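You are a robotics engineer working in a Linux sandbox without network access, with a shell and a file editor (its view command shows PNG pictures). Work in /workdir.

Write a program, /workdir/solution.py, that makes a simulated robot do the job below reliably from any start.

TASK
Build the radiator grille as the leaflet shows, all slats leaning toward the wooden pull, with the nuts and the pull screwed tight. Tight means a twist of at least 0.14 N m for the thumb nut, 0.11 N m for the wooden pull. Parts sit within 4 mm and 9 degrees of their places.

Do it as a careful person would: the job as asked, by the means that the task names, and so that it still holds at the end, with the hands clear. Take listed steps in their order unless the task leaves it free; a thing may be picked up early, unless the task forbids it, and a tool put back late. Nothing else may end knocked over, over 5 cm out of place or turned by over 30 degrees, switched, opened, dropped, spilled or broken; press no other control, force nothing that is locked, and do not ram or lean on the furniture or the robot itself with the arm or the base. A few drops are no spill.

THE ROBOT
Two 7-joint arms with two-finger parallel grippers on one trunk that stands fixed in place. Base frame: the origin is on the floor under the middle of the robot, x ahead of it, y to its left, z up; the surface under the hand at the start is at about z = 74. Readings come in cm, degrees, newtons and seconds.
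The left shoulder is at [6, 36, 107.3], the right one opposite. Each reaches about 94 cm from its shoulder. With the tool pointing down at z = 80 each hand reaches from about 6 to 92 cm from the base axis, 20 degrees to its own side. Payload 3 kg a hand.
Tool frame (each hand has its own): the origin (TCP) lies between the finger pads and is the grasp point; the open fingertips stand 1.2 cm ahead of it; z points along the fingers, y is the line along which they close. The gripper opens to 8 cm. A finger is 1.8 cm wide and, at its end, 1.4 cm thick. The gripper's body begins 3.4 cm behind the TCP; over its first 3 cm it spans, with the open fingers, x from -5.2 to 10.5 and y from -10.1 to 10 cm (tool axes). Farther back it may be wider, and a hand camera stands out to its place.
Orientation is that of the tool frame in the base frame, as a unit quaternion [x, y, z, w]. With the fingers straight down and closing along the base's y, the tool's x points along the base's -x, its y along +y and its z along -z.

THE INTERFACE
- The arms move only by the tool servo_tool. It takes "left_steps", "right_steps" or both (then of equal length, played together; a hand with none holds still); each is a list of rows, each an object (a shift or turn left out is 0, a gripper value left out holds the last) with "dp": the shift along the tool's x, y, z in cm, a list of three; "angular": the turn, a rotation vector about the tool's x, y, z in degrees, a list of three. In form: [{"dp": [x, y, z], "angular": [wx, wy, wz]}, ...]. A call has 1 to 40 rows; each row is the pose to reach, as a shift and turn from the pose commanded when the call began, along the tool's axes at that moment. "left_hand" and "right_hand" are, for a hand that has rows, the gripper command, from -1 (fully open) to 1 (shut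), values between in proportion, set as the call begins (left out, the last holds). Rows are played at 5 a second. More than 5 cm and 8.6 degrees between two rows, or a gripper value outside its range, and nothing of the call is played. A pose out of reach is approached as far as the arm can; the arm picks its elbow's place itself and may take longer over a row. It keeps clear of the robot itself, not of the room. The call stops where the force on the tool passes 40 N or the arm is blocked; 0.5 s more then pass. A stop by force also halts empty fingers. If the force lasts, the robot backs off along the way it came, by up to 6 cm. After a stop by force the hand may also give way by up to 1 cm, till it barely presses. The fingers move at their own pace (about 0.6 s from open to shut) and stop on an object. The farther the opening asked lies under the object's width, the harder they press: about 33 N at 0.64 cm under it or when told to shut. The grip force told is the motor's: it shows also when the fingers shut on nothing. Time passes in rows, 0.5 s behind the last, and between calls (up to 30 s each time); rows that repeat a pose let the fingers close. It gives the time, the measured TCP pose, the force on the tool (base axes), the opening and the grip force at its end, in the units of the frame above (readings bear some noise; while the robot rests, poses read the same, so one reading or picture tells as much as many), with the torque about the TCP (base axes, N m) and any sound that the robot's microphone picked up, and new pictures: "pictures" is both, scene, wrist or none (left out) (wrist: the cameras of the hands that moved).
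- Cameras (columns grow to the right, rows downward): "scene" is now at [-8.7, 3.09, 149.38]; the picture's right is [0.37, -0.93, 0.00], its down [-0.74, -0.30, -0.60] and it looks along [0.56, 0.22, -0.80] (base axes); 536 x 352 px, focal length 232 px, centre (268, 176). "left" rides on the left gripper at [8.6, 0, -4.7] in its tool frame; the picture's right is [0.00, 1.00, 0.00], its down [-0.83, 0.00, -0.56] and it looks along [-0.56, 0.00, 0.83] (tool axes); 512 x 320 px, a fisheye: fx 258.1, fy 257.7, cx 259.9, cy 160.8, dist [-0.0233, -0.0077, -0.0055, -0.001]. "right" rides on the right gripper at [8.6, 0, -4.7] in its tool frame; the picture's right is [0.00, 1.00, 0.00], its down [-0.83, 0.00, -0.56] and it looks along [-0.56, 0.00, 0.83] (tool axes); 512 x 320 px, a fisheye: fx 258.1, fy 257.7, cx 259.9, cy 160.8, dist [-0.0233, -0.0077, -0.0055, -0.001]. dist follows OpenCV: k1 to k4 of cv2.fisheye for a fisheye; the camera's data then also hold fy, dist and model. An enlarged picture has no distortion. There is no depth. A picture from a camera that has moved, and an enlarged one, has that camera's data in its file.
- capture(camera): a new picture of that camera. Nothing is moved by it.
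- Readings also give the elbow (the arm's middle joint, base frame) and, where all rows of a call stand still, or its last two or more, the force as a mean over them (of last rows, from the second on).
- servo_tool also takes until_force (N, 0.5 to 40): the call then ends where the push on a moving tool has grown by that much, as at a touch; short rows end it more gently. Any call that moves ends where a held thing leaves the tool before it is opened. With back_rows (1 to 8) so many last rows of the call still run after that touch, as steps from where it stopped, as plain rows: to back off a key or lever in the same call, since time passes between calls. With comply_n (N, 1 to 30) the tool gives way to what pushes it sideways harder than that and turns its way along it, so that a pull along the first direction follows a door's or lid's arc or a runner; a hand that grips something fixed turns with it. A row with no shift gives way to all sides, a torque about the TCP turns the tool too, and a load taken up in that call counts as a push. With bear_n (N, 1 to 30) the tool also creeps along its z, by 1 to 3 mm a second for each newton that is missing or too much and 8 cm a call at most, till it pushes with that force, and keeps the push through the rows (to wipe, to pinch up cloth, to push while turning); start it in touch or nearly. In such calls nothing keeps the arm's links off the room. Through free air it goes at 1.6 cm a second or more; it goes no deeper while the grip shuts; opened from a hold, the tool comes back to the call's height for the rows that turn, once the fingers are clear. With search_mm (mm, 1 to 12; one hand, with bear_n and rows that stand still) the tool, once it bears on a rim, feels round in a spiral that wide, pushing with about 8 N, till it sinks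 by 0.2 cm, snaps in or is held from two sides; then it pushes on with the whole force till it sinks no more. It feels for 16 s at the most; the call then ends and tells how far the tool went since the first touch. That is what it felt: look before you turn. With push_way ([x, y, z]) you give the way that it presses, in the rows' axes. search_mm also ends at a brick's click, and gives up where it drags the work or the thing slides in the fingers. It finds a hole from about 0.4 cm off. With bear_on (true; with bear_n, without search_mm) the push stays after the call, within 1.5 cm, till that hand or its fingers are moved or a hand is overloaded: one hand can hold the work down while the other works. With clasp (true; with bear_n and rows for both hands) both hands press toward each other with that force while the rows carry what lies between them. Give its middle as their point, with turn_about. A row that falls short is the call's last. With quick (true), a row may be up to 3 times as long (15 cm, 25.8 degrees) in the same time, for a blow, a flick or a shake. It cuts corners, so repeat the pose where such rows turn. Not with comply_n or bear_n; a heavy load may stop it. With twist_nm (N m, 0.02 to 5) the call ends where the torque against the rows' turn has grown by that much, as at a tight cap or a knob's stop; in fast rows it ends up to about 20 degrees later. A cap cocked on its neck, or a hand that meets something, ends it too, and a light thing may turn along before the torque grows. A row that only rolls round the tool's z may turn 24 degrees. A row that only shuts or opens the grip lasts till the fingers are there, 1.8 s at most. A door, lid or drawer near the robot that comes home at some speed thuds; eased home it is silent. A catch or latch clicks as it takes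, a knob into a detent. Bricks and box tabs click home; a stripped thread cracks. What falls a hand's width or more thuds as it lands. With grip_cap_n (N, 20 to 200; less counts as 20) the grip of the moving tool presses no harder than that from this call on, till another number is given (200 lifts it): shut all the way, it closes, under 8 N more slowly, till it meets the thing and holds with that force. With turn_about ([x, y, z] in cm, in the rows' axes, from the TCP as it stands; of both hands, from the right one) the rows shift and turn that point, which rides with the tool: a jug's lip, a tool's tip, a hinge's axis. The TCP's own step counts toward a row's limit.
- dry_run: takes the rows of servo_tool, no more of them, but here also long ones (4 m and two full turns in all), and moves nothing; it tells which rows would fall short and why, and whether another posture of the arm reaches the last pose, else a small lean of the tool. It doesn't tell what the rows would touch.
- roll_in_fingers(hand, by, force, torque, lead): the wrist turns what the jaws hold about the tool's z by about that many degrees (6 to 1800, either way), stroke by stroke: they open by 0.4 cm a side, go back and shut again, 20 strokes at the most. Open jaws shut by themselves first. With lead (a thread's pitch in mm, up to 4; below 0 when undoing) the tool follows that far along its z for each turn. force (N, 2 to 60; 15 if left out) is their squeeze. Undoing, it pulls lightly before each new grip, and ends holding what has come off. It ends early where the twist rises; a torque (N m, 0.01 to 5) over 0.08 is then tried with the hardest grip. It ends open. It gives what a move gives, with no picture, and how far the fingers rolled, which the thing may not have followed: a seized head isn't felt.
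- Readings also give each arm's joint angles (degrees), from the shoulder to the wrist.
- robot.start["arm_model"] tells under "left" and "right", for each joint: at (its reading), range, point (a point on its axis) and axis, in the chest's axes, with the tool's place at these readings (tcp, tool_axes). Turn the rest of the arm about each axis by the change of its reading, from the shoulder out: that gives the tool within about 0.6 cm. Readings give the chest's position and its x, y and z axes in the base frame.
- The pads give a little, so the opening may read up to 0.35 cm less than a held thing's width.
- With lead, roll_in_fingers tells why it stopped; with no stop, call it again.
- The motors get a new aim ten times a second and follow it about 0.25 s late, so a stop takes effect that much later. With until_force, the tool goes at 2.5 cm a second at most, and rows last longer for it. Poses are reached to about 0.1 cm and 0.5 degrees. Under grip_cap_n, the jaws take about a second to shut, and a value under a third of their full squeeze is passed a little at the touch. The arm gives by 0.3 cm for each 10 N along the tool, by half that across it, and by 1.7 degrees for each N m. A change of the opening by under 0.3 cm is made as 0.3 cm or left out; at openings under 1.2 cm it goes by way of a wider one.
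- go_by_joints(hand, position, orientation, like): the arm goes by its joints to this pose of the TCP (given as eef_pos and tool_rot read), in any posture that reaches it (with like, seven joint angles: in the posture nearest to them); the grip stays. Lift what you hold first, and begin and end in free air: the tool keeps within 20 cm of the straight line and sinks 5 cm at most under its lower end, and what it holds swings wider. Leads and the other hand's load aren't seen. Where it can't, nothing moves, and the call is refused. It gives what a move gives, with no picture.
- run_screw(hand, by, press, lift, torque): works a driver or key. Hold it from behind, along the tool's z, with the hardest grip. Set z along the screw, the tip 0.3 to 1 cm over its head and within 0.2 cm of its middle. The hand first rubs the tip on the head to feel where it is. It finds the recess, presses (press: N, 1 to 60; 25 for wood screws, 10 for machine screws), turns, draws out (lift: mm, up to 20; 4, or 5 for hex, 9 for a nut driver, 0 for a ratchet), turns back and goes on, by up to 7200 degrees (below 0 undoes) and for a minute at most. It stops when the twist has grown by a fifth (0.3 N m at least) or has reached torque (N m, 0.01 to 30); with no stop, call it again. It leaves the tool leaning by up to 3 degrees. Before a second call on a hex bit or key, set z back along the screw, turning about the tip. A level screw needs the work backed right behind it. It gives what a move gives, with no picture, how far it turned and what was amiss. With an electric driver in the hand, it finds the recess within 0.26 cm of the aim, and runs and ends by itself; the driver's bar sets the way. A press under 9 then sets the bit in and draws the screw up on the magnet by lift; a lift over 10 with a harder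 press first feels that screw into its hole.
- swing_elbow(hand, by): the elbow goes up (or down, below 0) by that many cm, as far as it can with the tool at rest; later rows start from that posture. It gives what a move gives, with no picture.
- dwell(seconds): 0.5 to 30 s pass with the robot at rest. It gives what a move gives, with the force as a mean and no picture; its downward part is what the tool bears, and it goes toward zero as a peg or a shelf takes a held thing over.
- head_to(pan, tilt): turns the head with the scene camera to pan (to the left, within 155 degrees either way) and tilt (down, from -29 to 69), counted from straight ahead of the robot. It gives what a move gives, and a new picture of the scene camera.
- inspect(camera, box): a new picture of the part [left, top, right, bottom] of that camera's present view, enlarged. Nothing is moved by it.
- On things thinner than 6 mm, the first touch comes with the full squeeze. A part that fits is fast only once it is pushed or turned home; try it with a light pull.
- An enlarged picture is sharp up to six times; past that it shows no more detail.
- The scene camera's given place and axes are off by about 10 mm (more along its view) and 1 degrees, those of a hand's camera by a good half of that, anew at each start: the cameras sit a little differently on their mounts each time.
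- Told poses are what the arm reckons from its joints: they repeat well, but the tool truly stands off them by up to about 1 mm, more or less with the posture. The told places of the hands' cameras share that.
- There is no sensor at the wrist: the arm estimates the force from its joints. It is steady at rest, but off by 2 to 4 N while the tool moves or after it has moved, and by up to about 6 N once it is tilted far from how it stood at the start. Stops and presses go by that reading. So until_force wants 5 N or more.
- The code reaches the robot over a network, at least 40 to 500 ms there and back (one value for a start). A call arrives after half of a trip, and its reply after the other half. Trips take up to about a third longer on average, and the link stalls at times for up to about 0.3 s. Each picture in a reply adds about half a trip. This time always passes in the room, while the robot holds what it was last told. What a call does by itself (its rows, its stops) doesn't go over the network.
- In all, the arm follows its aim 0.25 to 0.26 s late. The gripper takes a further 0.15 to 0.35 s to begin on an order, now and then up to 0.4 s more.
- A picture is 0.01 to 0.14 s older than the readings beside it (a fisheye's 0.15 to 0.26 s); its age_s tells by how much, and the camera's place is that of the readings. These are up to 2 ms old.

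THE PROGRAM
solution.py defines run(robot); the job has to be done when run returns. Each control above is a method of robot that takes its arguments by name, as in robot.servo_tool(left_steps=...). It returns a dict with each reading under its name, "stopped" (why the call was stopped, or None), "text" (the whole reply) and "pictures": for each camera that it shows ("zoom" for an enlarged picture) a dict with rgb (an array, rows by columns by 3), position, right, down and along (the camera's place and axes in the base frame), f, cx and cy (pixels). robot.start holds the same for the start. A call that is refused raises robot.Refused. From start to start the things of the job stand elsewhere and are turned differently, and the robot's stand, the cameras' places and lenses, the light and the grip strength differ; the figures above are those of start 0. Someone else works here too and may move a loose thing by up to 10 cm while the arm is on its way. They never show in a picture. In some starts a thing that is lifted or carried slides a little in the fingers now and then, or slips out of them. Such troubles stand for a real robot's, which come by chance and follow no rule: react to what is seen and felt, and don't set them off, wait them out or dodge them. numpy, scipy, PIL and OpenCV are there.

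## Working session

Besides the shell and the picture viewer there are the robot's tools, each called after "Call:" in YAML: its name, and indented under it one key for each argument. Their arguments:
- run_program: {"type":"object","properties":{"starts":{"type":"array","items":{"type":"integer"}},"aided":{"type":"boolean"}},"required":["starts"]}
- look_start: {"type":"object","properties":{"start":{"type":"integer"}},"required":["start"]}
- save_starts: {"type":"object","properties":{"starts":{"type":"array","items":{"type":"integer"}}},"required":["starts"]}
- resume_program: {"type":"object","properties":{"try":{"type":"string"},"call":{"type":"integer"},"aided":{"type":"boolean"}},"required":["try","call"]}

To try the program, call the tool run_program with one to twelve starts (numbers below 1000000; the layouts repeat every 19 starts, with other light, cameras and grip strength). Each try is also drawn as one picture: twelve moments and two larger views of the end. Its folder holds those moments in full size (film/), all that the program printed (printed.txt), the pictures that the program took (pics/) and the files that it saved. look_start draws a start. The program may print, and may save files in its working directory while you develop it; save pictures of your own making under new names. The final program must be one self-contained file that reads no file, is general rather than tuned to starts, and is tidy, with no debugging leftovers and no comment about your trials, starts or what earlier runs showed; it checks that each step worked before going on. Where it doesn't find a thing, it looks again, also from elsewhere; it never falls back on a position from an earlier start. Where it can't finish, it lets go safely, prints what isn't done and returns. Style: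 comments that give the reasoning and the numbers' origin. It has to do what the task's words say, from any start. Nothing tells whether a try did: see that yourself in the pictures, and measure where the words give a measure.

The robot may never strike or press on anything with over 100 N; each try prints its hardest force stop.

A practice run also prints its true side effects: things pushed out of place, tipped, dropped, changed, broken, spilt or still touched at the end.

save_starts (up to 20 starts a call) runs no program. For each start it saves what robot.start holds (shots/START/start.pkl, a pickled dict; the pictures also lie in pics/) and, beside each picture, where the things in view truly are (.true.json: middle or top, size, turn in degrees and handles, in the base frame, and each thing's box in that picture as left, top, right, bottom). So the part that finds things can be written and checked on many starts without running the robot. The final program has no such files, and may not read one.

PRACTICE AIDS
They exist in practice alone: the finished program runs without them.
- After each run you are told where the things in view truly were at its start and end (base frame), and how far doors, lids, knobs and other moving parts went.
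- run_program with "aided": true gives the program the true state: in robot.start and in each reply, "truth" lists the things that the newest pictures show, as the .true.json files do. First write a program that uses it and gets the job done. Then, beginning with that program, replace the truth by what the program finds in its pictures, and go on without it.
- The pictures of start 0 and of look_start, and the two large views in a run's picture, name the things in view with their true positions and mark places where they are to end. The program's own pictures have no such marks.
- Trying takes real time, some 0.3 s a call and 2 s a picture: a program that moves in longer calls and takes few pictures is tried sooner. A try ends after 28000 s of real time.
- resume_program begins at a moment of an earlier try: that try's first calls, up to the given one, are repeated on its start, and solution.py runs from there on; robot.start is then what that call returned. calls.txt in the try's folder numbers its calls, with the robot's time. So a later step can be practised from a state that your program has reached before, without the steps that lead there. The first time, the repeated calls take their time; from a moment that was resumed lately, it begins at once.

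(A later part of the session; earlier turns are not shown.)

Call:
run_program:
  starts: [57,65,40,47,48,38,46,51]

```text
start 57: the program ran to its end; ended at 1938 s after 959 calls; force stops 0; side effects: none; picture: runs/028_start57/film.png
truly, at the start (base frame, cm): grille frame middle [53.7, 25.5, 77.1], turned -97.0 degrees; slotted rail middle [32.1, 30.2, 75.5], turned -86.0 degrees; cover strip middle [49.5, 2.2, 75.6], turned 0.0 degrees; slotted rail middle [37.9, 26.8, 75.5], turned -90.0 degrees; cover strip middle [49.5, -3.2, 75.6], turned 0.0 degrees; louvre slat middle [35.1, 60.9, 75.8], turned -7.0 degrees; louvre slat middle [38.0, 60.5, 75.8], turned -7.0 degrees; louvre slat middle [41.0, 60.1, 75.8], turned -7.0 degrees; louvre slat middle [44.0, 59.8, 75.8], turned -7.0 degrees; louvre slat middle [47.0, 59.4, 75.8], turned -7.0 degrees; louvre slat middle [50.0, 59.0, 75.8], turned -7.0 degrees; louvre slat middle [52.9, 58.7, 75.8], turned -7.0 degrees; louvre slat middle [55.9, 58.3, 75.8], turned -7.0 degrees; louvre slat middle [58.9, 57.9, 75.8], turned -7.0 degrees; louvre slat middle [61.9, 57.6, 75.8], turned -7.0 degrees; louvre slat middle [64.8, 57.2, 75.8], turned -7.0 degrees
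truly, at the end (base frame, cm): grille frame middle [53.0, 25.0, 77.1], turned -97.0 degrees; slotted rail middle [45.6, 26.0, 76.9], turned -97.0 degrees; cover strip middle [60.4, 24.0, 78.8], turned -97.0 degrees; slotted rail middle [60.4, 24.2, 76.9], turned -97.0 degrees; cover strip middle [45.7, 25.9, 78.8], turned 83.0 degrees; louvre slat middle [51.4, 12.2, 77.1], turned 83.0 degrees; louvre slat middle [52.2, 17.4, 77.1], turned 83.0 degrees; louvre slat middle [51.7, 14.8, 77.1], turned 83.0 degrees; louvre slat middle [52.4, 20.0, 77.1], turned 83.0 degrees; louvre slat middle [52.7, 22.5, 77.1], turned 83.0 degrees; louvre slat middle [53.0, 25.1, 77.1], turned 83.0 degrees; louvre slat middle [53.3, 27.7, 77.1], turned 83.0 degrees; louvre slat middle [53.6, 30.3, 77.1], turned 83.0 degrees; louvre slat middle [53.9, 32.9, 77.1], turned -97.0 degrees; louvre slat middle [54.4, 35.4, 77.1], turned -97.0 degrees; louvre slat middle [54.6, 38.0, 77.1], turned -97.0 degrees
Looking again, as the fingers shut to 2.04 cm, which isn't the pull's width.
The grille is built; the nuts and the pull are tight.
clock 1937.7 calls 959

start 65: the program ran to its end; ended at 1905 s after 946 calls; force stops 0; side effects: none; picture: runs/028_start65/film.png
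truly, at the start (base frame, cm): grille frame middle [53.8, 10.0, 77.1], turned -88.0 degrees; slotted rail middle [26.9, 14.0, 75.5], turned -89.0 degrees; cover strip middle [42.8, -13.2, 75.6], turned 3.0 degrees; slotted rail middle [35.6, 10.9, 75.5], turned -87.0 degrees; cover strip middle [43.1, -18.6, 75.6], turned 3.0 degrees; louvre slat middle [27.0, 46.8, 75.8], turned -12.0 degrees; louvre slat middle [30.0, 46.2, 75.8], turned -12.0 degrees; louvre slat middle [32.9, 45.6, 75.8], turned -12.0 degrees; louvre slat middle [35.8, 44.9, 75.8], turned -12.0 degrees; louvre slat middle [38.8, 44.3, 75.8], turned -12.0 degrees; louvre slat middle [41.7, 43.7, 75.8], turned -12.0 degrees; louvre slat middle [44.6, 43.0, 75.8], turned -12.0 degrees; louvre slat middle [47.6, 42.4, 75.8], turned -12.0 degrees; louvre slat middle [50.5, 41.7, 75.8], turned -12.0 degrees; louvre slat middle [53.4, 41.1, 75.8], turned -12.0 degrees; louvre slat middle [56.4, 40.5, 75.8], turned -12.0 degrees
truly, at the end (base frame, cm): grille frame middle [53.3, 10.2, 77.1], turned -89.0 degrees; slotted rail middle [60.7, 10.5, 76.9], turned -89.0 degrees; cover strip middle [60.7, 10.4, 78.8], turned 91.0 degrees; slotted rail middle [45.9, 10.2, 76.9], turned -89.0 degrees; cover strip middle [45.9, 10.2, 78.8], turned 91.0 degrees; louvre slat middle [53.5, -2.7, 77.1], turned 91.0 degrees; louvre slat middle [53.4, -0.1, 77.1], turned -89.0 degrees; louvre slat middle [53.4, 2.5, 77.1], turned 91.0 degrees; louvre slat middle [53.5, 5.1, 77.1], turned 91.0 degrees; louvre slat middle [53.2, 7.7, 77.1], turned -89.0 degrees; louvre slat middle [53.2, 10.3, 77.1], turned -89.0 degrees; louvre slat middle [53.1, 15.5, 77.1], turned -89.0 degrees; louvre slat middle [53.2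, 12.9, 77.1], turned 91.0 degrees; louvre slat middle [52.9, 23.3, 77.1], turned -89.0 degrees; louvre slat middle [53.1, 18.1, 77.1], turned -89.0 degrees; louvre slat middle [52.9, 20.7, 77.1], turned -89.0 degrees
Looking again, as go_by_joints was refused: it found no way there; nothing moved.
The grille is built; the nuts and the pull are tight.
clock 1904.6 calls 946

start 40: the program ran to its end; ended at 1649 s after 821 calls; force stops 0; side effects: none; picture: runs/028_start40/film.png
truly, at the start (base frame, cm): grille frame middle [53.1, 21.8, 77.1], turned -92.0 degrees; slotted rail middle [32.7, 28.0, 75.5], turned -98.0 degrees; cover strip middle [49.5, -2.8, 75.6], turned 0.0 degrees; slotted rail middle [39.0, 20.0, 75.5], turned -90.0 degrees; cover strip middle [49.5, -8.2, 75.6], turned 0.0 degrees; louvre slat middle [34.1, 57.3, 75.8], turned -7.0 degrees; louvre slat middle [37.0, 57.0, 75.8], turned -7.0 degrees; louvre slat middle [40.0, 56.6, 75.8], turned -7.0 degrees; louvre slat middle [43.0, 56.3, 75.8], turned -7.0 degrees; louvre slat middle [46.0, 56.0, 75.8], turned -7.0 degrees; louvre slat middle [49.0, 55.6, 75.8], turned -7.0 degrees; louvre slat middle [51.9, 55.3, 75.8], turned -7.0 degrees; louvre slat middle [54.9, 54.9, 75.8], turned -7.0 degrees; louvre slat middle [57.9, 54.6, 75.8], turned -7.0 degrees; louvre slat middle [60.9, 54.2, 75.8], turned -7.0 degrees; louvre slat middle [63.9, 53.9, 75.8], turned -7.0 degrees
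truly, at the end (base frame, cm): grille frame middle [52.9, 21.2, 77.1], turned -92.0 degrees; slotted rail middle [60.3, 20.9, 76.9], turned -92.0 degrees; cover strip middle [60.3, 20.9, 78.8], turned -92.0 degrees; slotted rail middle [45.5, 21.3, 76.9], turned -92.0 degrees; cover strip middle [45.6, 21.4, 78.8], turned 88.0 degrees; louvre slat middle [52.4, 8.2, 77.1], turned 88.0 degrees; louvre slat middle [52.6, 10.7, 77.1], turned 88.0 degrees; louvre slat middle [52.7, 15.9, 77.1], turned 88.0 degrees; louvre slat middle [52.6, 13.3, 77.1], turned 88.0 degrees; louvre slat middle [52.8, 18.5, 77.1], turned 88.0 degrees; louvre slat middle [53.1, 26.3, 77.1], turned 88.0 degrees; louvre slat middle [53.2, 31.5, 77.1], turned 88.0 degrees; louvre slat middle [53.1, 28.9, 77.1], turned 88.0 degrees; louvre slat middle [52.9, 21.1, 77.1], turned 88.0 degrees; louvre slat middle [52.9, 23.7, 77.1], turned 88.0 degrees; louvre slat middle [53.3, 34.1, 77.1], turned 88.0 degrees
The grille is built; the nuts and the pull are tight.
clock 1648.9 calls 821

start 47: the program ran to its end; ended at 1516 s after 829 calls; force stops 0; side effects: none; picture: runs/028_start47/film.png
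truly, at the start (base frame, cm): grille frame middle [53.2, 22.6, 77.1], turned -89.0 degrees; slotted rail middle [30.6, 21.1, 75.5], turned -89.0 degrees; cover strip middle [47.5, -2.3, 75.6], turned -10.0 degrees; slotted rail middle [35.9, 25.0, 75.5], turned -93.0 degrees; cover strip middle [46.6, -7.7, 75.6], turned -10.0 degrees; louvre slat middle [38.7, 53.8, 75.8], turned 3.0 degrees; louvre slat middle [41.7, 54.0, 75.8], turned 3.0 degrees; louvre slat middle [44.7, 54.1, 75.8], turned 3.0 degrees; louvre slat middle [47.7, 54.3, 75.8], turned 3.0 degrees; louvre slat middle [50.7, 54.5, 75.8], turned 3.0 degrees; louvre slat middle [53.7, 54.6, 75.8], turned 3.0 degrees; louvre slat middle [56.7, 54.8, 75.8], turned 3.0 degrees; louvre slat middle [59.7, 54.9, 75.8], turned 3.0 degrees; louvre slat middle [62.7, 55.1, 75.8], turned 3.0 degrees; louvre slat middle [65.7, 55.3, 75.8], turned 3.0 degrees; louvre slat middle [68.7, 55.4, 75.8], turned 3.0 degrees
truly, at the end (base frame, cm): grille frame middle [53.4, 22.0, 77.1], turned -90.0 degrees; slotted rail middle [46.0, 21.9, 76.9], turned -90.0 degrees; cover strip middle [60.9, 22.0, 78.8], turned 90.0 degrees; slotted rail middle [60.8, 22.0, 76.9], turned -89.0 degrees; cover strip middle [46.0, 21.9, 78.8], turned 90.0 degrees; louvre slat middle [53.5, 9.0, 77.1], turned -90.0 degrees; louvre slat middle [53.3, 14.2, 77.1], turned 90.0 degrees; louvre slat middle [53.4, 11.6, 77.1], turned -90.0 degrees; louvre slat middle [53.3, 27.2, 77.1], turned 90.0 degrees; louvre slat middle [53.3, 29.8, 77.1], turned 90.0 degrees; louvre slat middle [53.3, 32.4, 77.1], turned 90.0 degrees; louvre slat middle [53.3, 24.6, 77.1], turned 90.0 degrees; louvre slat middle [53.3, 16.8, 77.1], turned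 90.0 degrees; louvre slat middle [53.4, 19.4, 77.1], turned 90.0 degrees; louvre slat middle [53.3, 22.0, 77.1], turned 90.0 degrees; louvre slat middle [53.3, 35.0, 77.1], turned 90.0 degrees
The grille is built; the nuts and the pull are tight.
clock 1516.3 calls 829

start 48: the program ran to its end; ended at 1774 s after 879 calls; force stops 0; side effects: none; picture: runs/028_start48/film.png
truly, at the start (base frame, cm): grille frame middle [56.5, 10.6, 77.1], turned -81.0 degrees; slotted rail middle [33.2, 22.5, 75.5], turned -95.0 degrees; cover strip middle [49.5, -12.8, 75.6], turned 0.0 degrees; slotted rail middle [39.5, 9.9, 75.5], turned -88.0 degrees; cover strip middle [49.5, -18.2, 75.6], turned 0.0 degrees; louvre slat middle [43.5, 42.5, 75.8], turned 5.0 degrees; louvre slat middle [46.5, 42.8, 75.8], turned 5.0 degrees; louvre slat middle [49.4, 43.0, 75.8], turned 5.0 degrees; louvre slat middle [52.4, 43.3, 75.8], turned 5.0 degrees; louvre slat middle [55.4, 43.6, 75.8], turned 5.0 degrees; louvre slat middle [58.4, 43.8, 75.8], turned 5.0 degrees; louvre slat middle [61.4, 44.1, 75.8], turned 5.0 degrees; louvre slat middle [64.4, 44.4, 75.8], turned 5.0 degrees; louvre slat middle [67.4, 44.7, 75.8], turned 5.0 degrees; louvre slat middle [70.4, 44.9, 75.8], turned 5.0 degrees; louvre slat middle [73.4, 45.2, 75.8], turned 5.0 degrees
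truly, at the end (base frame, cm): grille frame middle [56.1, 10.8, 77.1], turned -82.0 degrees; slotted rail middle [63.5, 11.8, 76.9], turned -82.0 degrees; cover strip middle [48.8, 9.7, 78.8], turned 98.0 degrees; slotted rail middle [48.8, 9.7, 76.9], turned -82.0 degrees; cover strip middle [63.6, 11.8, 78.8], turned 98.0 degrees; louvre slat middle [57.9, -2.1, 77.1], turned -82.0 degrees; louvre slat middle [57.6, 0.5, 77.1], turned -82.0 degrees; louvre slat middle [57.1, 3.1, 77.1], turned -82.0 degrees; louvre slat middle [56.9, 5.6, 77.1], turned -82.0 degrees; louvre slat middle [56.4, 8.2, 77.1], turned -82.0 degrees; louvre slat middle [56.1, 10.8, 77.1], turned 98.0 degrees; louvre slat middle [55.8, 13.4, 77.1], turned 98.0 degrees; louvre slat middle [54.6, 21.1, 77.1], turned 98.0 degrees; louvre slat middle [55.4, 15.9, 77.1], turned 98.0 degrees; louvre slat middle [55.0, 18.5, 77.1], turned 98.0 degrees; louvre slat middle [54.3, 23.7, 77.1], turned 98.0 degrees
Looking again, as the pull doesn't sit in its place.
The grille is built; the nuts and the pull are tight.
clock 1773.7 calls 879

start 38: the program ran to its end; ended at 1914 s after 928 calls; force stops 0; side effects: none; picture: runs/028_start38/film.png
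truly, at the start (base frame, cm): grille frame middle [53.7, 25.5, 77.1], turned -97.0 degrees; slotted rail middle [32.1, 30.2, 75.5], turned -86.0 degrees; cover strip middle [49.5, 2.2, 75.6], turned 0.0 degrees; slotted rail middle [37.9, 26.8, 75.5], turned -90.0 degrees; cover strip middle [49.5, -3.2, 75.6], turned 0.0 degrees; louvre slat middle [35.1, 60.9, 75.8], turned -7.0 degrees; louvre slat middle [38.0, 60.5, 75.8], turned -7.0 degrees; louvre slat middle [41.0, 60.1, 75.8], turned -7.0 degrees; louvre slat middle [44.0, 59.8, 75.8], turned -7.0 degrees; louvre slat middle [47.0, 59.4, 75.8], turned -7.0 degrees; louvre slat middle [50.0, 59.0, 75.8], turned -7.0 degrees; louvre slat middle [52.9, 58.7, 75.8], turned -7.0 degrees; louvre slat middle [55.9, 58.3, 75.8], turned -7.0 degrees; louvre slat middle [58.9, 57.9, 75.8], turned -7.0 degrees; louvre slat middle [61.9, 57.6, 75.8], turned -7.0 degrees; louvre slat middle [64.8, 57.2, 75.8], turned -7.0 degrees
truly, at the end (base frame, cm): grille frame middle [53.3, 25.8, 77.1], turned -97.0 degrees; slotted rail middle [45.9, 26.7, 76.9], turned -97.0 degrees; cover strip middle [60.7, 24.9, 78.8], turned -97.0 degrees; slotted rail middle [60.7, 25.0, 76.9], turned -97.0 degrees; cover strip middle [46.0, 26.7, 78.8], turned 83.0 degrees; louvre slat middle [52.1, 15.5, 77.1], turned 83.0 degrees; louvre slat middle [52.4, 18.1, 77.1], turned 83.0 degrees; louvre slat middle [51.8, 12.9, 77.1], turned 83.0 degrees; louvre slat middle [52.7, 20.7, 77.1], turned 83.0 degrees; louvre slat middle [53.1, 23.3, 77.1], turned 83.0 degrees; louvre slat middle [54.0, 31.0, 77.1], turned 83.0 degrees; louvre slat middle [53.4, 25.8, 77.1], turned 83.0 degrees; louvre slat middle [53.7, 28.4, 77.1],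 turned 83.0 degrees; louvre slat middle [54.3, 33.6, 77.1], turned -97.0 degrees; louvre slat middle [54.6, 36.2, 77.1], turned 83.0 degrees; louvre slat middle [54.9, 38.8, 77.1], turned 83.0 degrees
Looking again, as the slat doesn't sit in its place.
Looking again, as the nut isn't where it was seen.
The grille is built; the nuts and the pull are tight.
clock 1913.8 calls 928

start 46: the program ran to its end; ended at 1995 s after 1162 calls; force stops 0; side effects: none; picture: runs/028_start46/film.png
truly, at the start (base frame, cm): grille frame middle [53.8, 10.0, 77.1], turned -88.0 degrees; slotted rail middle [26.9, 14.0, 75.5], turned -89.0 degrees; cover strip middle [42.8, -13.2, 75.6], turned 3.0 degrees; slotted rail middle [35.6, 10.9, 75.5], turned -87.0 degrees; cover strip middle [43.1, -18.6, 75.6], turned 3.0 degrees; louvre slat middle [27.1, 46.8, 75.8], turned -12.0 degrees; louvre slat middle [30.0, 46.2, 75.8], turned -12.0 degrees; louvre slat middle [32.9, 45.6, 75.8], turned -12.0 degrees; louvre slat middle [35.9, 44.9, 75.8], turned -12.0 degrees; louvre slat middle [38.8, 44.3, 75.8], turned -12.0 degrees; louvre slat middle [41.7, 43.6, 75.8], turned -12.0 degrees; louvre slat middle [44.7, 43.0, 75.8], turned -12.0 degrees; louvre slat middle [47.6, 42.4, 75.8], turned -12.0 degrees; louvre slat middle [50.5, 41.7, 75.8], turned -12.0 degrees; louvre slat middle [53.4, 41.1, 75.8], turned -12.0 degrees; louvre slat middle [56.4, 40.5, 75.8], turned -12.0 degrees
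truly, at the end (base frame, cm): grille frame middle [53.6, 9.9, 77.1], turned -89.0 degrees; slotted rail middle [61.1, 10.1, 76.9], turned -89.0 degrees; cover strip middle [46.3, 9.6, 78.8], turned 92.0 degrees; slotted rail middle [46.2, 9.7, 76.9], turned -88.0 degrees; cover strip middle [61.0, 10.1, 78.8], turned 91.0 degrees; louvre slat middle [54.0, -3.1, 77.1], turned -89.0 degrees; louvre slat middle [53.8, -0.5, 77.1], turned 91.0 degrees; louvre slat middle [53.8, 2.1, 77.1], turned 91.0 degrees; louvre slat middle [53.7, 4.7, 77.1], turned 91.0 degrees; louvre slat middle [53.7, 7.3, 77.1], turned -89.0 degrees; louvre slat middle [53.7, 9.9, 77.1], turned -89.0 degrees; louvre slat middle [53.5, 15.1, 77.1], turned -89.0 degrees; louvre slat middle [53.6, 12.5, 77.1], turned 91.0 degrees; louvre slat middle [53.3, 22.9, 77.1], turned -89.0 degrees; louvre slat middle [53.4, 17.7, 77.1], turned -89.0 degrees; louvre slat middle [53.3, 20.3, 77.1], turned 91.0 degrees
Looking again, as the fingers stand at 0.0 cm: the slat isn't held as it was.
Looking again, as no hand can get at the slat.
Looking again, as the fingers shut to 0.9 cm, which isn't the slat's width.
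Looking again, as a part has slipped out of the fingers.
Looking again, as the slat doesn't sit in its place.
Looking again, as the slat doesn't sit in its place.
Looking again, as the strip doesn't sit in its place.
The grille is built; the nuts and the pull are tight.
clock 1994.5 calls 1162

start 51: the program ran to its end; ended at 1781 s after 925 calls; force stops 0; side effects: none; picture: runs/028_start51/film.png
truly, at the start (base frame, cm): grille frame middle [62.5, 17.8, 77.1], turned 90.0 degrees; slotted rail middle [44.3, 23.0, 75.5], turned -88.0 degrees; cover strip middle [59.5, -7.8, 75.6], turned 0.0 degrees; slotted rail middle [49.0, 15.0, 75.5], turned -90.0 degrees; cover strip middle [59.5, -13.2, 75.6], turned 0.0 degrees; louvre slat middle [50.1, 47.5, 75.8], turned 8.0 degrees; louvre slat middle [53.1, 47.9, 75.8], turned 8.0 degrees; louvre slat middle [56.1, 48.3, 75.8], turned 8.0 degrees; louvre slat middle [59.0, 48.7, 75.8], turned 8.0 degrees; louvre slat middle [62.0, 49.1, 75.8], turned 8.0 degrees; louvre slat middle [65.0, 49.5, 75.8], turned 8.0 degrees; louvre slat middle [67.9, 49.9, 75.8], turned 8.0 degrees; louvre slat middle [70.9, 50.3, 75.8], turned 8.0 degrees; louvre slat middle [73.9, 50.7, 75.8], turned 8.0 degrees; louvre slat middle [76.9, 51.1, 75.8], turned 8.0 degrees; louvre slat middle [79.8, 51.5, 75.8], turned 8.0 degrees
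truly, at the end (base frame, cm): grille frame middle [62.2, 17.5, 77.1], turned 91.0 degrees; slotted rail middle [69.6, 17.5, 76.9], turned 91.0 degrees; cover strip middle [69.5, 17.6, 78.8], turned 91.0 degrees; slotted rail middle [54.7, 17.3, 76.9], turned 91.0 degrees; cover strip middle [54.8, 17.4, 78.8], turned -89.0 degrees; louvre slat middle [62.2, 17.4, 77.1], turned -89.0 degrees; louvre slat middle [62.0, 25.2, 77.1], turned -89.0 degrees; louvre slat middle [62.0, 22.6, 77.1], turned -89.0 degrees; louvre slat middle [62.1, 20.0, 77.1], turned -89.0 degrees; louvre slat middle [62.4, 7.0, 77.1], turned -89.0 degrees; louvre slat middle [62.5, 4.4, 77.1], turned 91.0 degrees; louvre slat middle [62.3, 14.8, 77.1], turned -89.0 degrees; louvre slat middle [62.3, 12.2, 77.1], turned -89.0 degrees; louvre slat middle [61.9, 30.4, 77.1], turned -89.0 degrees; louvre slat middle [62.0, 27.8, 77.1], turned -89.0 degrees; louvre slat middle [62.3, 9.6, 77.1], turned -89.0 degrees
Looking again, as the pull doesn't sit in its place.
The grille is built; the nuts and the pull are tight.
clock 1781.0 calls 925
```

```bash
cd /workdir/runs; for s in 57 65 48 38 51; do echo "=== $s"; grep -n -B7 -A12 "TROUBLE" 028_start$s/log.txt | cut -c1-230; done
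```

```text
=== 57
196-set down pull [ 51.98 -11.15  75.09] 73.15 tool z [-0.04  0.08 -1.  ] cost 40.08 65
197-   [servo_tool 1637s] stopped in row 13 (left hand): the force on the tool changed by as much as was asked; the commanded pose now lies on the row's line, as far along as the tool got
198-  sight stand 0.97 [49.42 -0.39 74.  ] 0.21 moved [0.03 0.03]
199-seek 3 pull from [ 54.  -10.   75.3] found [54.01 -9.92 75.3 ] up [-0.99  0.09  0.09] [ inf 0.89 0.65 0.92] sure 0.56
200-somehow left pull [54.01 -9.92 75.3 ] up [-0.99  0.09  0.09] tool z [ 0. -0. -1.] width 2.19 then False toll 10.65 cost 10.75
201-  sight pull 0.98 [ 51.99 -11.28  75.09] 75.83 moved [0.19 0.  ]
202-  sight pull 0.67 [ 52.05 -11.33  75.09] 75.66 moved [0.08 0.17]
203:TROUBLE 1688.8 the fingers shut to 2.04 cm, which isn't the pull's width
204-survey: grille 0.94 [53.   25.23 74.  ] -96.81
205-survey: gone []
206-  sight stand 0.95 [49.41 -0.41 74.  ] 0.23 moved [0.02 0.02]
207-seek 4 pull from [ 54.06 -10.16  75.3 ] found [54.04 -9.99 75.31] up [-1.   -0.03  0.09] [0.54 0.89 0.66 0.91] sure 0.56
208-somehow left pull [54.04 -9.99 75.31] up [-1.   -0.03  0.09] tool z [ 0.02 -0.03 -1.  ] width 2.2 then True toll 0.0 cost 10.1
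209-  sight pull 0.98 [ 52.06 -11.34  75.09] 11.28 moved [0.16 0.08]
210-  sight pull 0.68 [ 52.05 -11.35  75.09] 11.34 moved [0.01 0.07]
211-hand over [54.  0. 90.] cost 0.95
212-  load 0.85 1 frame moved [0. 0.] 0.0 slid [-0.16 -0.17  0.  ] [ 0.   -1.29 -0.04]
213-  load 0.9 0.83 frame moved [ 0.02 -0.03] -0.14 slid [-0.2  -0.2   0.14] [ 0.   -0.93 -0.  ]
214-  short -0.16 [-0.1 -0.6  3.5]
215-  confirm 1 0.78 [-0.11 -0.1  -0.25] 0.32 off 0.29
=== 65
89-somehow right slat [30.32 47.8  75.8 ] up [-0. -0.  1.] tool z [ 0.12  0.56 -0.82] width 0.6 then False toll 15.03 cost 17.92
90-  sight slat 0.81 [30.16 48.6  74.6 ] 78.16 moved [0.82 0.41]
91-  sight slat 0.78 [30.17 48.63 74.6 ] 78.29 moved [0.03 0.14]
92-set down slat [40.   -0.   74.01] -89.9 tool z [-0.   -0.57 -0.82] cost 0.58 2
93-   refused 2 [  49.    55.    28.6   82.6  -49.4   16.5 -154.8] [ 55.64  33.59  19.86  90.53 -28.98  43.62 -84.34]
94-   refused 1 [  51.8   44.5   24.9   86.5  -39.8   30.  -119.3] [ 55.64  33.59  19.86  90.53 -28.98  43.62 -84.34]
95-   refused 0 [  51.8   44.5   24.9   86.5  -39.8   30.  -119.3] [  53.72   39.04   22.38   88.52  -34.39   36.81 -101.82]
96:TROUBLE 489.7 go_by_joints was refused: it found no way there; nothing moved
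97-set down slat [40.   -0.   74.01] -89.9 tool z [-0.   -0.57 -0.82] cost 0.58 2
98-   [servo_tool 501s] stopped in row 13 (right hand): the force on the tool changed by as much as was asked; the commanded pose now lies on the row's line, as far along as the tool got
99-survey: grille 0.94 [53.78 10.13 74.  ] -87.61
100-survey: gone []
101-seek 1 slat from [40.   -0.   75.21] found [39.79  2.43 75.21] up [-0. -0.  1.] [0.6  0.99 0.76 0.81] sure 0.67
102-choose left slat [39.79  2.43 74.01] 90 place [53.99  0.29 76.1 ] -178 cost 3.87
103-  sight slat 1.0 [39.84  2.43 74.01] -90.15 moved [0.05 0.04]
104-  sight slat 0.86 [39.81  2.42 74.01] -90.16 moved [0.03 0.01]
105-  load 0.91 0.9 frame moved [ 0.   -0.06] 0.02 slid [ 0.03 -0.    0.05] [0.05 0.27 0.05]
106-  early 0.3 short 0.07
107-  confirm 1 0.89 [ 0.07 -0.08  0.04] 1.23 off 0.16
108-somehow left slat [27.43 48.68 75.8 ] up [0. 0. 1.] tool z [ 0.05  0.25 -0.97] width 0.6 then False toll 12.6 cost 18.55
=== 48
192-  confirm 2 0.65 [ 0.1   0.05 -0.25] 0.96 off 0.28
193-  turns 7.3 stroke 170.0 1564.8
194-   [roll_in_fingers 1648s] fingers rolled: 170.0 | strokes: 2
195-   [roll_in_fingers 1660s] fingers rolled: 170.0 | strokes: 2
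196-   [roll_in_fingers 1688s] fingers rolled: 128.0 | strokes: 4 | stopped: the twist at the wrist rose to the torque asked for
197-  confirm 1 0.72 [ 0.06  0.06 -0.2 ] 0.25 off 0.22
198-  confirm 2 0.82 [ 0.23  0.36 -0.45] 1.61 off 0.61
199:TROUBLE 1695.1 the pull doesn't sit in its place
200-survey: grille 0.89 [56.16 11.03 74.  ] -81.6
201-survey: gone []
202-  sight stand 0.91 [ 49.54 -15.35  74.  ] 0.14 moved [0.03 0.08]
203-seek 1 pull from [58.8  -5.83 77.28] found [58.56 -5.5  77.79] up [0. 0. 1.] [0.62 0.71 0.66 0.84] sure 0.43
204-  confirm 4 0.71 [-0.07  0.01 -0.01] 1.01 off 0.07
205-counted in pull 0.06
206-  turns 0.0 stroke 170.0 1742.9
207-   [roll_in_fingers 1758s] fingers rolled: 2.0 | strokes: 2 | stopped: the twist at the wrist rose to the torque asked for
208-  confirm 1 0.72 [-0.08 -0.08 -0.11] 0.43 off 0.18
209-  confirm 2 0.65 [-0.04 -0.02  0.2 ] 0.38 off 0.21
=== 38
56-choose left slat [55.87 58.39 74.6 ] -97 place [54.02 29.01 76.1 ] -6 cost 4.93
57-  sight slat 0.98 [55.85 58.37 74.6 ] 83.15 moved [0.03 0.16]
58-  sight slat 0.95 [55.89 58.39 74.6 ] 83.08 moved [0.04 0.07]
59-  load 0.88 0.86 frame moved [0.01 0.02] 0.03 slid [-0.   -0.1  -0.06] [ 0.04 -0.11 -0.29]
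60-  early 0.1 short 0.04
61-  confirm 1 0.84 [-0.09  0.02  0.02] 0.84 off 0.13
62-  confirm 2 0.79 [0.25 0.4  0.63] 3.62 off 1.12
63:TROUBLE 371.3 the slat doesn't sit in its place
64-survey: grille 0.93 [53.82 25.77 74.  ] -96.34
65-survey: gone []
66-seek 1 slat from [54.28 28.07 77.75] found [53.97 28.31 77.13] up [ 0.01  0.47 -0.88] [0.56 0.96 0.68 0.97] sure 0.64
67-  confirm 4 0.96 [ 0.04  0.05 -0.02] 1.25 off 0.08
68-counted in slat 0.0
69-choose left slat [52.91 58.77 74.6 ] -97 place [53.71 26.35 76.1 ] -6 cost 4.45
70-  sight slat 0.97 [52.88 58.75 74.6 ] 83.16 moved [0.03 0.16]
71-  sight slat 0.99 [52.91 58.75 74.6 ] 83.1 moved [0.04 0.06]
72-  load 0.96 0.9 frame moved [0.04 0.1 ] -0.07 slid [-0.   -0.14 -0.18] [ 0.05 -0.75 -0.33]
73-  early 0.1 short 0.1
74-  confirm 1 0.94 [-0.04  0.08  0.05] 0.72 off 0.15
75-choose left slat [46.96 59.5  74.6 ] -97 place [53.45 23.88 76.1 ] -6 cost 4.89
--
160-   [roll_in_fingers 1298s] fingers rolled: 170.0 | strokes: 2
161-   [roll_in_fingers 1325s] fingers rolled: 64.0 | strokes: 4 | stopped: the twist at the wrist rose to the torque asked for
162-  confirm 1 0.82 [ 0.01 -0.02  0.03] 0.17 off 0.04
163-  confirm 2 0.84 [ 0.01 -0.01 -0.03] 3.88 off 0.1
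164-somehow right nut [85.56  3.52 74.65] up [-0. -0.  1.] tool z [ 0.48  0.64 -0.6 ] width 0 then False toll 27.53 cost 33.82
165-  sight nut 0.98 [85.55  3.5  74.  ] 1.15 moved [0.01 1.02]
166-  sight nut 0.27 [85.25  3.2  74.  ] 1.15 moved [0.43 0.  ]
167:TROUBLE 1369.5 the nut isn't where it was seen
168-survey: grille 0.94 [53.51 25.87 74.  ] -96.81
169-survey: gone [('nut', array([86.,  4., 75.]))]
170-seek 2 nut from [85.55  3.5  74.65] found [80.49  2.29 74.55] up [0. 0. 1.] [0.53 0.9  0.79 0.76] sure 0.62
171-somehow right nut [80.49  2.29 74.55] up [0. 0. 1.] tool z [ 0.16  0.2  -0.97] width 2.2 then False toll 13.2 cost 15.52
172-  sight nut 0.98 [80.69  2.39 73.9 ] 176.87 moved [0.23 3.14]
173-  sight nut 0.76 [80.74  2.39 73.9 ] 176.87 moved [0.05 0.  ]
174-set down nut [48.  -6.  73.9] -171.96 tool z [ 0.13  0.22 -0.97] cost 7.72 2
175-  sight stand 0.93 [49.61 -0.42 74.  ] 0.21 moved [0.09 0.07]
176-seek 3 nut from [48.   -6.   74.55] found [47.99 -6.07 74.55] up [0. 0. 1.] [0.58 0.73 0.77 0.69] sure 0.47
177-choose left nut [47.99 -6.07 73.9 ] -30 place [48.09 42.84 79.2 ] 83 cost 5.14
178-  sight nut 0.99 [47.81 -6.05 73.9 ] 150.44 moved [0.18 0.07]
179-  sight nut 0.96 [47.78 -6.   73.9 ] 150.44 moved [0.06 0.  ]
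=== 51
194-  confirm 2 0.84 [ 0.   -0.07 -0.14] 0.82 off 0.16
195-  turns 7.3 stroke 170.0 1598.8
196-   [roll_in_fingers 1676s] fingers rolled: 170.0 | strokes: 2
197-   [roll_in_fingers 1688s] fingers rolled: 170.0 | strokes: 2
198-   [roll_in_fingers 1707s] fingers rolled: 107.0 | strokes: 3 | stopped: the twist at the wrist rose to the torque asked for
199-  confirm 1 0.8 [-0.03 -0.11 -0.15] 0.17 off 0.18
200-  confirm 2 0.85 [-0.18 -0.28 -0.27] 2.43 off 0.43
201:TROUBLE 1713.4 the pull doesn't sit in its place
202-survey: grille 0.93 [62.2  17.58 74.  ] 91.26
203-survey: gone []
204-  sight rack 0.88 [64.75 49.47 74.  ] 98.02 moved [0.15 0.36]
205-seek 2 pull from [61.95 34.02 77.45] found [61.73 34.16 77.7 ] up [0. 0. 1.] [0.47 0.88 0.64 0.82] sure 0.51
206-  confirm 4 0.88 [ 0.04 -0.03 -0.03] 0.52 off 0.06
207-counted in pull 0.0
208-  turns 0.0 stroke 170.0 1757.4
209-   [roll_in_fingers 1772s] fingers rolled: 2.0 | strokes: 2 | stopped: the twist at the wrist rose to the torque asked for
210-  confirm 1 0.9 [ 0.08 -0.11 -0.17] 0.29 off 0.21
```

View /workdir/runs/028_start46/film.png

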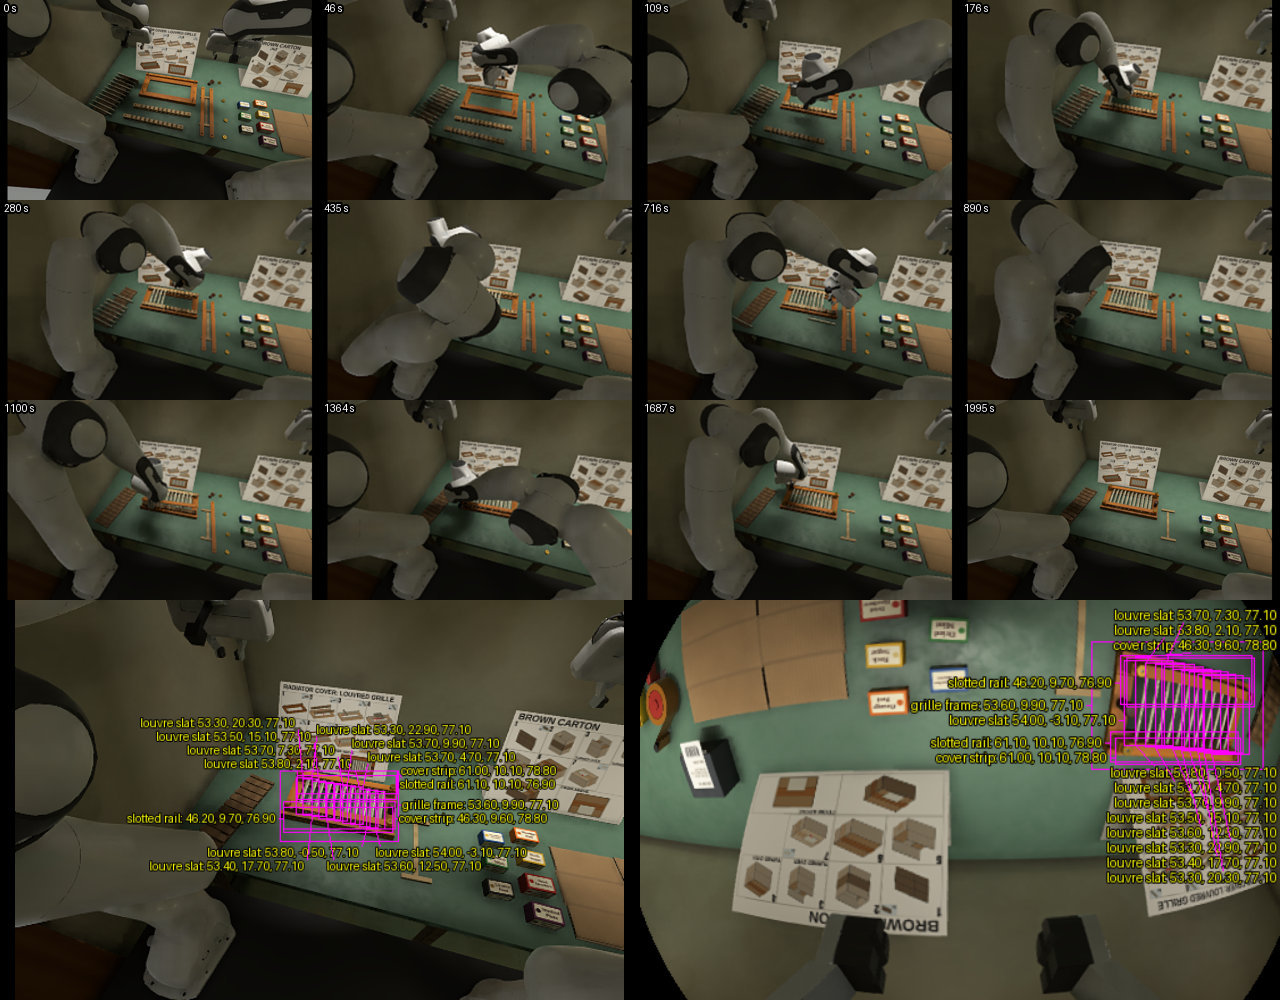

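```bash
cd /workdir/runs; sed -n '55,215p' 028_start46/log.txt | cut -c1-200
```

```text
  confirm 2 0.87 [0.   0.03 0.01] 0.38 off 0.05
choose left slat [47.57 42.42 74.6 ] -102 place [53.75 13.3  76.1 ] 2 cost 5.24
  sight slat 0.98 [47.58 42.5  74.6 ] 78.16 moved [0.07 0.36]
  sight slat 0.94 [47.58 42.56 74.6 ] 78.07 moved [0.06 0.09]
  load 0.99 0.84 frame moved [-0.04  0.02] -0.02 slid [ 0.04 -0.14 -0.18] [ 0.03 -0.11 -0.47]
  early 0.1 short 0.11
  confirm 1 0.87 [-0.07  0.01 -0.08] 0.23 off 0.14
choose left slat [41.72 43.72 74.6 ] 78 place [53.8  10.71 76.1 ] 2 cost 5.94
  sight slat 1.0 [41.69 43.75 74.6 ] -101.75 moved [0.04 0.45]
  sight slat 0.97 [41.69 43.72 74.6 ] -101.61 moved [0.03 0.15]
  load 0.98 0.83 frame moved [ 0.02 -0.01] 0.0 slid [-0.12 -0.03 -0.05] [-0.05 -0.05 -0.52]
  early 0.1 short 0.04
  confirm 1 0.94 [-0.03  0.05 -0.06] 0.24 off 0.1
choose left slat [38.8  44.36 74.6 ] 78 place [53.92  8.1  76.1 ] 2 cost 7.5
  sight slat 1.0 [38.74 44.39 74.6 ] -101.81 moved [0.07 0.34]
  sight slat 0.93 [38.73 44.34 74.6 ] -101.67 moved [0.05 0.13]
  load 0.98 0.84 frame moved [0.01 0.  ] 0.09 slid [-0.05 -0.05 -0.09] [-0.03 -0.02 -0.51]
  early 0.1 short 0.06
  confirm 1 0.87 [-0.05  0.05 -0.03] 0.51 off 0.14
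choose left slat [35.88 44.99 74.6 ] 78 place [53.97  5.53 76.1 ] -178 cost 11.79
  sight slat 1.0 [35.8  45.01 74.6 ] -101.75 moved [0.08 0.39]
  sight slat 0.97 [35.79 44.97 74.6 ] -101.63 moved [0.04 0.12]
  load 0.95 0.8 frame moved [-0.03 -0.03] 0.31 slid [ 0.04  0.08 -0.13] [ 0.01 -0.08 -0.2 ]
  early 0.7 short 0.03
  confirm 1 0.79 [-0.03 -0.06 -0.  ] 0.85 off 0.11
  confirm 2 0.67 [-0.05 -0.06 -0.03] 0.75 off 0.12
choose left slat [32.95 45.63 74.6 ] 78 place [54.11  2.91 76.1 ] -178 cost 11.88
  sight slat 0.98 [32.8  45.68 74.6 ] -101.75 moved [0.16 0.48]
  sight slat 0.93 [32.78 45.66 74.6 ] -101.78 moved [0.03 0.03]
   [go_by_joints 434s] heard: thud | stopped (left hand): the held thing left the tool; the commanded pose is now the measured one
   refused 2 [  98.6   64.3  -99.4  160.4   73.2   70.2 -157.5] [  98.17   45.72 -107.84  120.65   51.65   79.49  -97.6 ]
TROUBLE 442.1 the fingers stand at 0.0 cm: the slat isn't held as it was
survey: grille 0.94 [53.9  10.04 74.  ] -87.99
survey: gone [('slat', array([54., -3., 87.]))]
  sight stand 0.84 [ 43.02 -15.85  74.  ] 2.76 moved [0.05 0.04]
  sight strip 0.89 [ 42.9  -13.16  75.2 ] 2.63 moved [0.04 0.07]
seek 1 slat from [54.37 -3.12 86.5 ] found [50.72 16.72 74.37] up [-0.02  0.7  -0.71] [0.32 0.79 0.57 0.78] sure 0.39
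TROUBLE 465.2 no hand can get at the slat
survey: grille 0.94 [53.9  10.04 74.  ] -87.99
survey: gone []
seek 2 slat from [50.72 16.72 74.37] found [42.63 41.12 75.46] up [ 0.    0.94 -0.34] [0.31 0.77 0.54 0.99] sure 0.42
somehow right slat [42.63 41.12 75.46] up [-0.    0.94  0.34] tool z [-0.31  0.15 -0.94] width 2.4 then True toll 2.2 cost 2.31
  sight slat 0.72 [43.54 39.91 75.05] -115.18 moved [0.75 0.53]
  sight slat 0.9 [43.6  39.92 75.05] -115.09 moved [0.06 0.09]
hand over [46.  0. 90.] cost 1.12
  load 0.77 1 frame moved [0. 0.] 0.0 slid [-0.69 -0.19 -0.34] [ 0.   -2.9   0.02]
TROUBLE 550.2 the fingers shut to 0.9 cm, which isn't the slat's width
set down slat [39.2   4.   74.34] -89.95 tool z [-0.   -0.05 -1.  ] cost 9.55 4
   [servo_tool 563s] stopped in row 5 (right hand): the held thing left the tool; the commanded pose is now the measured one
TROUBLE 562.8 a part has slipped out of the fingers
survey: grille 0.94 [53.9  10.04 74.  ] -87.99
survey: gone [('slat', array([38.,  4., 76.]))]
seek 3 slat from [38.    4.   75.87] found [37.83  3.89 74.1 ] up [-0.02  1.    0.  ] [0.8  0.88 0.79 1.  ] sure 0.7
somehow right slat [37.83  3.89 74.1 ] up [ 0.02  1.   -0.  ] tool z [ 0.   -0.02 -1.  ] width 2.4 then True toll 2.2 cost 5.58
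  sight slat 0.81 [39.   4.5 74.1] -76.47 moved [0.33 0.17]
  sight slat 0.76 [38.99  4.2  74.1 ] -76.08 moved [0.3  0.39]
hand over [46.  0. 90.] cost 1.12
  load 0.93 1 frame moved [0. 0.] 0.0 slid [-0.07 -0.12 -0.59] [ 0.01 -3.64 -0.  ]
  load 0.94 0.81 frame moved [-0.07 -0.14] 0.01 slid [-0.1   0.02 -0.03] [ 0.    0.06 -0.13]
  early 0.2 short 0.05
  confirm 1 0.84 [-0.04 -0.04 -0.04] 0.68 off 0.13
  confirm 2 0.87 [-0.   -0.08 -0.  ] 0.58 off 0.11
somehow right slat [30.01 46.27 75.8 ] up [ 0. -0.  1.] tool z [ 0.12  0.56 -0.82] width 0.6 then False toll 15.03 cost 17.41
  sight slat 0.99 [29.97 46.18 74.6 ] 77.99 moved [0.1  0.12]
  sight slat 1.0 [29.93 46.19 74.6 ] 77.97 moved [0.04 0.02]
set down slat [40.    0.   74.03] -90.02 tool z [-0.   -0.57 -0.82] cost 0.58 2
   refused 2 [  51.9   48.9   21.8   91.   -43.1   10.2 -155.8] [ 56.79  31.04  17.06  94.03 -26.38  40.99 -84.76]
   [servo_tool 706s] stopped in row 13 (right hand): the force on the tool changed by as much as was asked; the commanded pose now lies on the row's line, as far along as the tool got
seek 4 slat from [40.    0.   75.23] found [40.05  0.08 75.24] up [-0. -0. -1.] [0.55 0.94 0.76 0.94] sure 0.69
choose left slat [40.05  0.08 74.04] 90 place [54.21  0.4  76.1 ] -178 cost 3.85
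  sight slat 1.0 [40.01  0.05 74.04] -89.8 moved [0.04 0.04]
  sight slat 0.99 [40.02  0.05 74.04] -89.89 moved [0.01 0.09]
  load 0.9 0.8 frame moved [-0.01 -0.12] -0.01 slid [0.89 0.08 0.2 ] [ 0.    6.46 -0.11]
  early 0.4 short 0.18
  confirm 1 0.81 [ 0.01  0.07 -0.01] 0.44 off 0.09
  confirm 2 0.75 [0.26 0.01 0.43] 3.48 off 0.96
TROUBLE 766.8 the slat doesn't sit in its place
survey: grille 0.94 [53.91 10.05 74.  ] -87.9
survey: gone []
  sight stand 0.86 [ 43.02 -15.88  74.  ] 2.78 moved [0.03 0.02]
  sight strip 0.95 [ 42.91 -13.14  75.2 ] 2.63 moved [0.02 0.  ]
seek 5 slat from [54.15 -0.59 77.56] found [55.   -0.61 77.67] up [-0.06  0.5  -0.86] [0.66 0.93 0.73 0.98] sure 0.67
choose left slat [55.05 -0.01 76.63] 0 place [54.23  0.27 76.1 ] -178 cost 3.82
  sight slat 0.87 [55.    0.07 76.63] -179.32 moved [0.1  0.53]
  sight slat 0.85 [54.97  0.08 76.63] -179.36 moved [0.03 0.04]
  load 0.99 0.76 frame moved [-0.13  0.06] 0.33 slid [0.11 0.11 0.27] [ 0.    1.67 -0.01]
  early 0.1 short 0.06
  confirm 1 0.68 [-0.09 -0.07 -0.01] 0.63 off 0.12
  confirm 2 0.68 [0.43 0.3  0.71] 0.87 off 0.93
TROUBLE 838.7 the slat doesn't sit in its place
survey: grille 0.93 [53.91 10.07 74.  ] -87.92
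survey: gone []
  sight stand 0.9 [ 43.01 -15.88  74.  ] 2.72 moved [0.01 0.06]
  sight strip 0.93 [ 42.89 -13.15  75.2 ] 2.64 moved [0.02 0.  ]
seek 6 slat from [54.52 -0.67 77.85] found [54.18 -0.36 77.14] up [0.   0.45 0.89] [ inf 0.83 0.69 0.97] sure 0.56
  confirm 4 0.82 [ 0.1  -0.06 -0.  ] 2.9 off 0.13
counted in slat 0.0
somehow left slat [27.12 46.84 75.8 ] up [-0.  0.  1.] tool z [ 0.05  0.25 -0.97] width 0.6 then False toll 12.6 cost 19.07
  sight slat 0.98 [26.9  46.98 74.6 ] 78.34 moved [0.26 0.19]
  sight slat 0.98 [26.94 47.01 74.6 ] 78.22 moved [0.05 0.12]
set down slat [40.    0.   74.02] 90.24 tool z [ 0.    0.26 -0.97] cost 1.49 2
   refused 2 [ 41.3  -9.  -33.  167.4 132.9 -27.5 -49.7] [   8.45   13.94   25.85  135.47   18.05   41.43 -152.98]
   refused 1 [ 41.3  -9.  -33.  167.4 132.9 -27.5 -49.7] [  24.88    2.47   -3.57  151.43   75.48    6.97 -101.34]
   [servo_tool 910s] stopped in row 13 (left hand): the force on the tool changed by as much as was asked; the commanded pose now lies on the row's line, as far along as the tool got
seek 7 slat from [40.    0.   75.22] found [40.01 -0.13 75.21] up [-0. -0.  1.] [ inf 0.97 0.77 0.94] sure 0.72
choose left slat [40.01 -0.13 74.01] 90 place [54.33 -2.16 76.1 ] 2 cost 4.17
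  sight slat 0.98 [39.99 -0.15 74.01] -89.75 moved [0.03 0.04]
  sight slat 0.99 [39.98 -0.16 74.01] -89.83 moved [0.02 0.08]
  load 0.96 0.75 frame moved [ 0.04 -0.07] -0.15 slid [-0.08 -0.07 -0.08] [-0.02 -0.4  -0.13]
  early 0.3 short 0.05
  confirm 1 0.93 [-0.04  0.06 -0.03] 0.28 off 0.1
choose left strip [ 42.89 -13.15  75.2 ] 3 place [46.42  9.81 78.4 ] 92 cost 5.32
  sight strip 0.93 [ 42.85 -13.17  75.2 ] -177.01 moved [0.05 0.36]
  sight strip 1.0 [ 42.8  -13.14  75.2 ] -177.0 moved [0.06 0.01]
  load 1.0 0.88 frame moved [0.17 0.02] 0.1 slid [0.1  0.06 0.31] [-0.    2.08 -0.23]
  load 0.99 1 frame moved [0. 0.] 0.0 slid [ 0.02 -0.01  0.02] [-0.    0.13  0.04]
  ends [-1.27 -1.24] [ 1.7  0.1 -0.3]
  short 0.17 [-2.2  1.3 11.6]
  confirm 2 0.89 [0.09 0.1  0.23] 1.39 off 0.52
TROUBLE 1000.4 the strip doesn't sit in its place
survey: grille 0.78 [53.91 10.07 74.  ] -87.89
survey: gone [('pull', array([ 67., -17.,  75.]))]
seek 8 strip from [46.58  9.75 79.03] found [46.52  9.81 79.13] up [0.02 0.   1.  ] [0.34 0.98 0.54 0.85] sure 0.49
pull [([64.8, -15.7], -33, 0.78)]
  confirm 4 0.96 [0.08 0.04 0.32] 1.15 off 0.64
choose left strip [46.52  9.8  78.73] 92 place [46.48  9.88 78.4 ] 92 cost 2.12
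  sight strip 0.95 [46.58  9.75 78.73] -87.57 moved [0.08 0.01]
  sight strip 1.0 [46.56  9.72 78.73] -87.59 moved [0.03 0.02]
  load 0.96 0.9 frame moved [ 0.15 -0.02] -0.02 slid [0.05 0.01 0.15] [-0.    0.67  0.05]
   [servo_tool 1054s] stopped in row 9 (left hand): the force on the tool changed by as much as was asked; the commanded pose now lies on the row's line, as far along as the tool got
  load 0.97 1 frame moved [0. 0.] 0.0 slid [-0.   -0.05 -0.02] [-0.    0.02  0.02]
  ends [-0.13 -0.02] [1.2 0.6 0. ]
  load 0.99 0.89 frame moved [-0.06 -0.05] 0.28 slid [-0.01  0.05  0.  ] [-0.    0.05 -0.07]
   [servo_tool 1062s] stopped in row 9 (left hand): the force on the tool changed by as much as was asked; the commanded pose now lies on the row's line, as far along as the tool got
  load 0.97 1 frame moved [0. 0.] 0.0 slid [ 0.01 -0.01 -0.12] [-0.   -0.4  -0.02]
  ends [ 0.07 -0.02] [ 2.4 -0.6 -0.4]
  load 0.99 0.84 frame moved [ 0.02 -0.01] 0.06 slid [-0.02  0.    0.09] [-0.    0.42 -0.04]
  load 0.99 1 frame moved [0. 0.] 0.0 slid [ 0.02 -0.08 -0.38] [ 0.01 -1.38  0.22]
  ends [-0.57 -1.28] [ 0.5 -0.8  0.4]
  load 0.96 0.87 frame moved [0.01 0.01] -0.07 slid [-0.    0.09  0.34] [ 0.    1.16 -0.15]
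   [servo_tool 1078s] stopped in row 8 (left hand): the force on the tool changed by as much as was asked; the commanded pose now lies on the row's line, as far along as the tool got
  load 1.0 1 frame moved [0. 0.] 0.0 slid [-0.01  0.   -0.03] [-0.    0.03 -0.  ]
  ends [0.1  0.06] [ 1.2  0.7 -0.1]
  load 0.99 0.88 frame moved [-0.06  0.02] -0.03 slid [ 0.03 -0.02  0.11] [ 0.    0.29 -0.06]
  load 0.93 1 frame moved [0. 0.] 0.0 slid [-0.1  -0.07 -0.43] [ 0.01 -1.66  0.33]
  ends [-0.37 -1.29] [ 1.5 -0.4  0.2]
  load 1.0 0.9 frame moved [ 0.03 -0.01] -0.0 slid [0.05 0.05 0.33] [ 0.    1.14 -0.19]
  load 0.97 1 frame moved [0. 0.] 0.0 slid [ 0.04 -0.   -0.37] [ 0.   -2.04 -0.08]
  ends [-0.09 -1.48] [-0.2  0.1  2.5]
  load 0.99 0.89 frame moved [ 0.01 -0.  ] 0.06 slid [-0.02  0.   -0.01] [ 0.   -0.19  0.06]
  load 1.0 1 frame moved [0. 0.] 0.0 slid [0.03 0.04 0.02] [ 0.    0.26 -0.13]
  ends [-1.4  -1.19] [ 1.   0.1 -0.2]
  short 0.05 [-0.6  2.3  9.3]
  confirm 2 0.94 [ 0.11  0.1  -0.05] 1.56 off 0.2
choose left strip [ 43.2  -18.58  75.2 ] 3 place [61.24 10.47 78.4 ] 92 cost 5.68
  sight strip 0.93 [ 43.1  -18.56  75.2 ] -177.01 moved [0.09 0.26]
  sight strip 1.0 [ 43.04 -18.53  75.2 ] -177.05 moved [0.06 0.03]
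  load 1.0 0.9 frame moved [ 0.06 -0.09] 0.06 slid [ 0.12 -0.04  0.35] [ 0.    2.13 -0.03]
  load 0.97 1 frame moved [0. 0.] 0.0 slid [ 0.07 -0.    0.05] [ 0.    0.46 -0.02]
  ends [-1.51 -1.14] [-0.1  0.5  1.1]
  short -0.0 [0.7 1.4 7.7]
```

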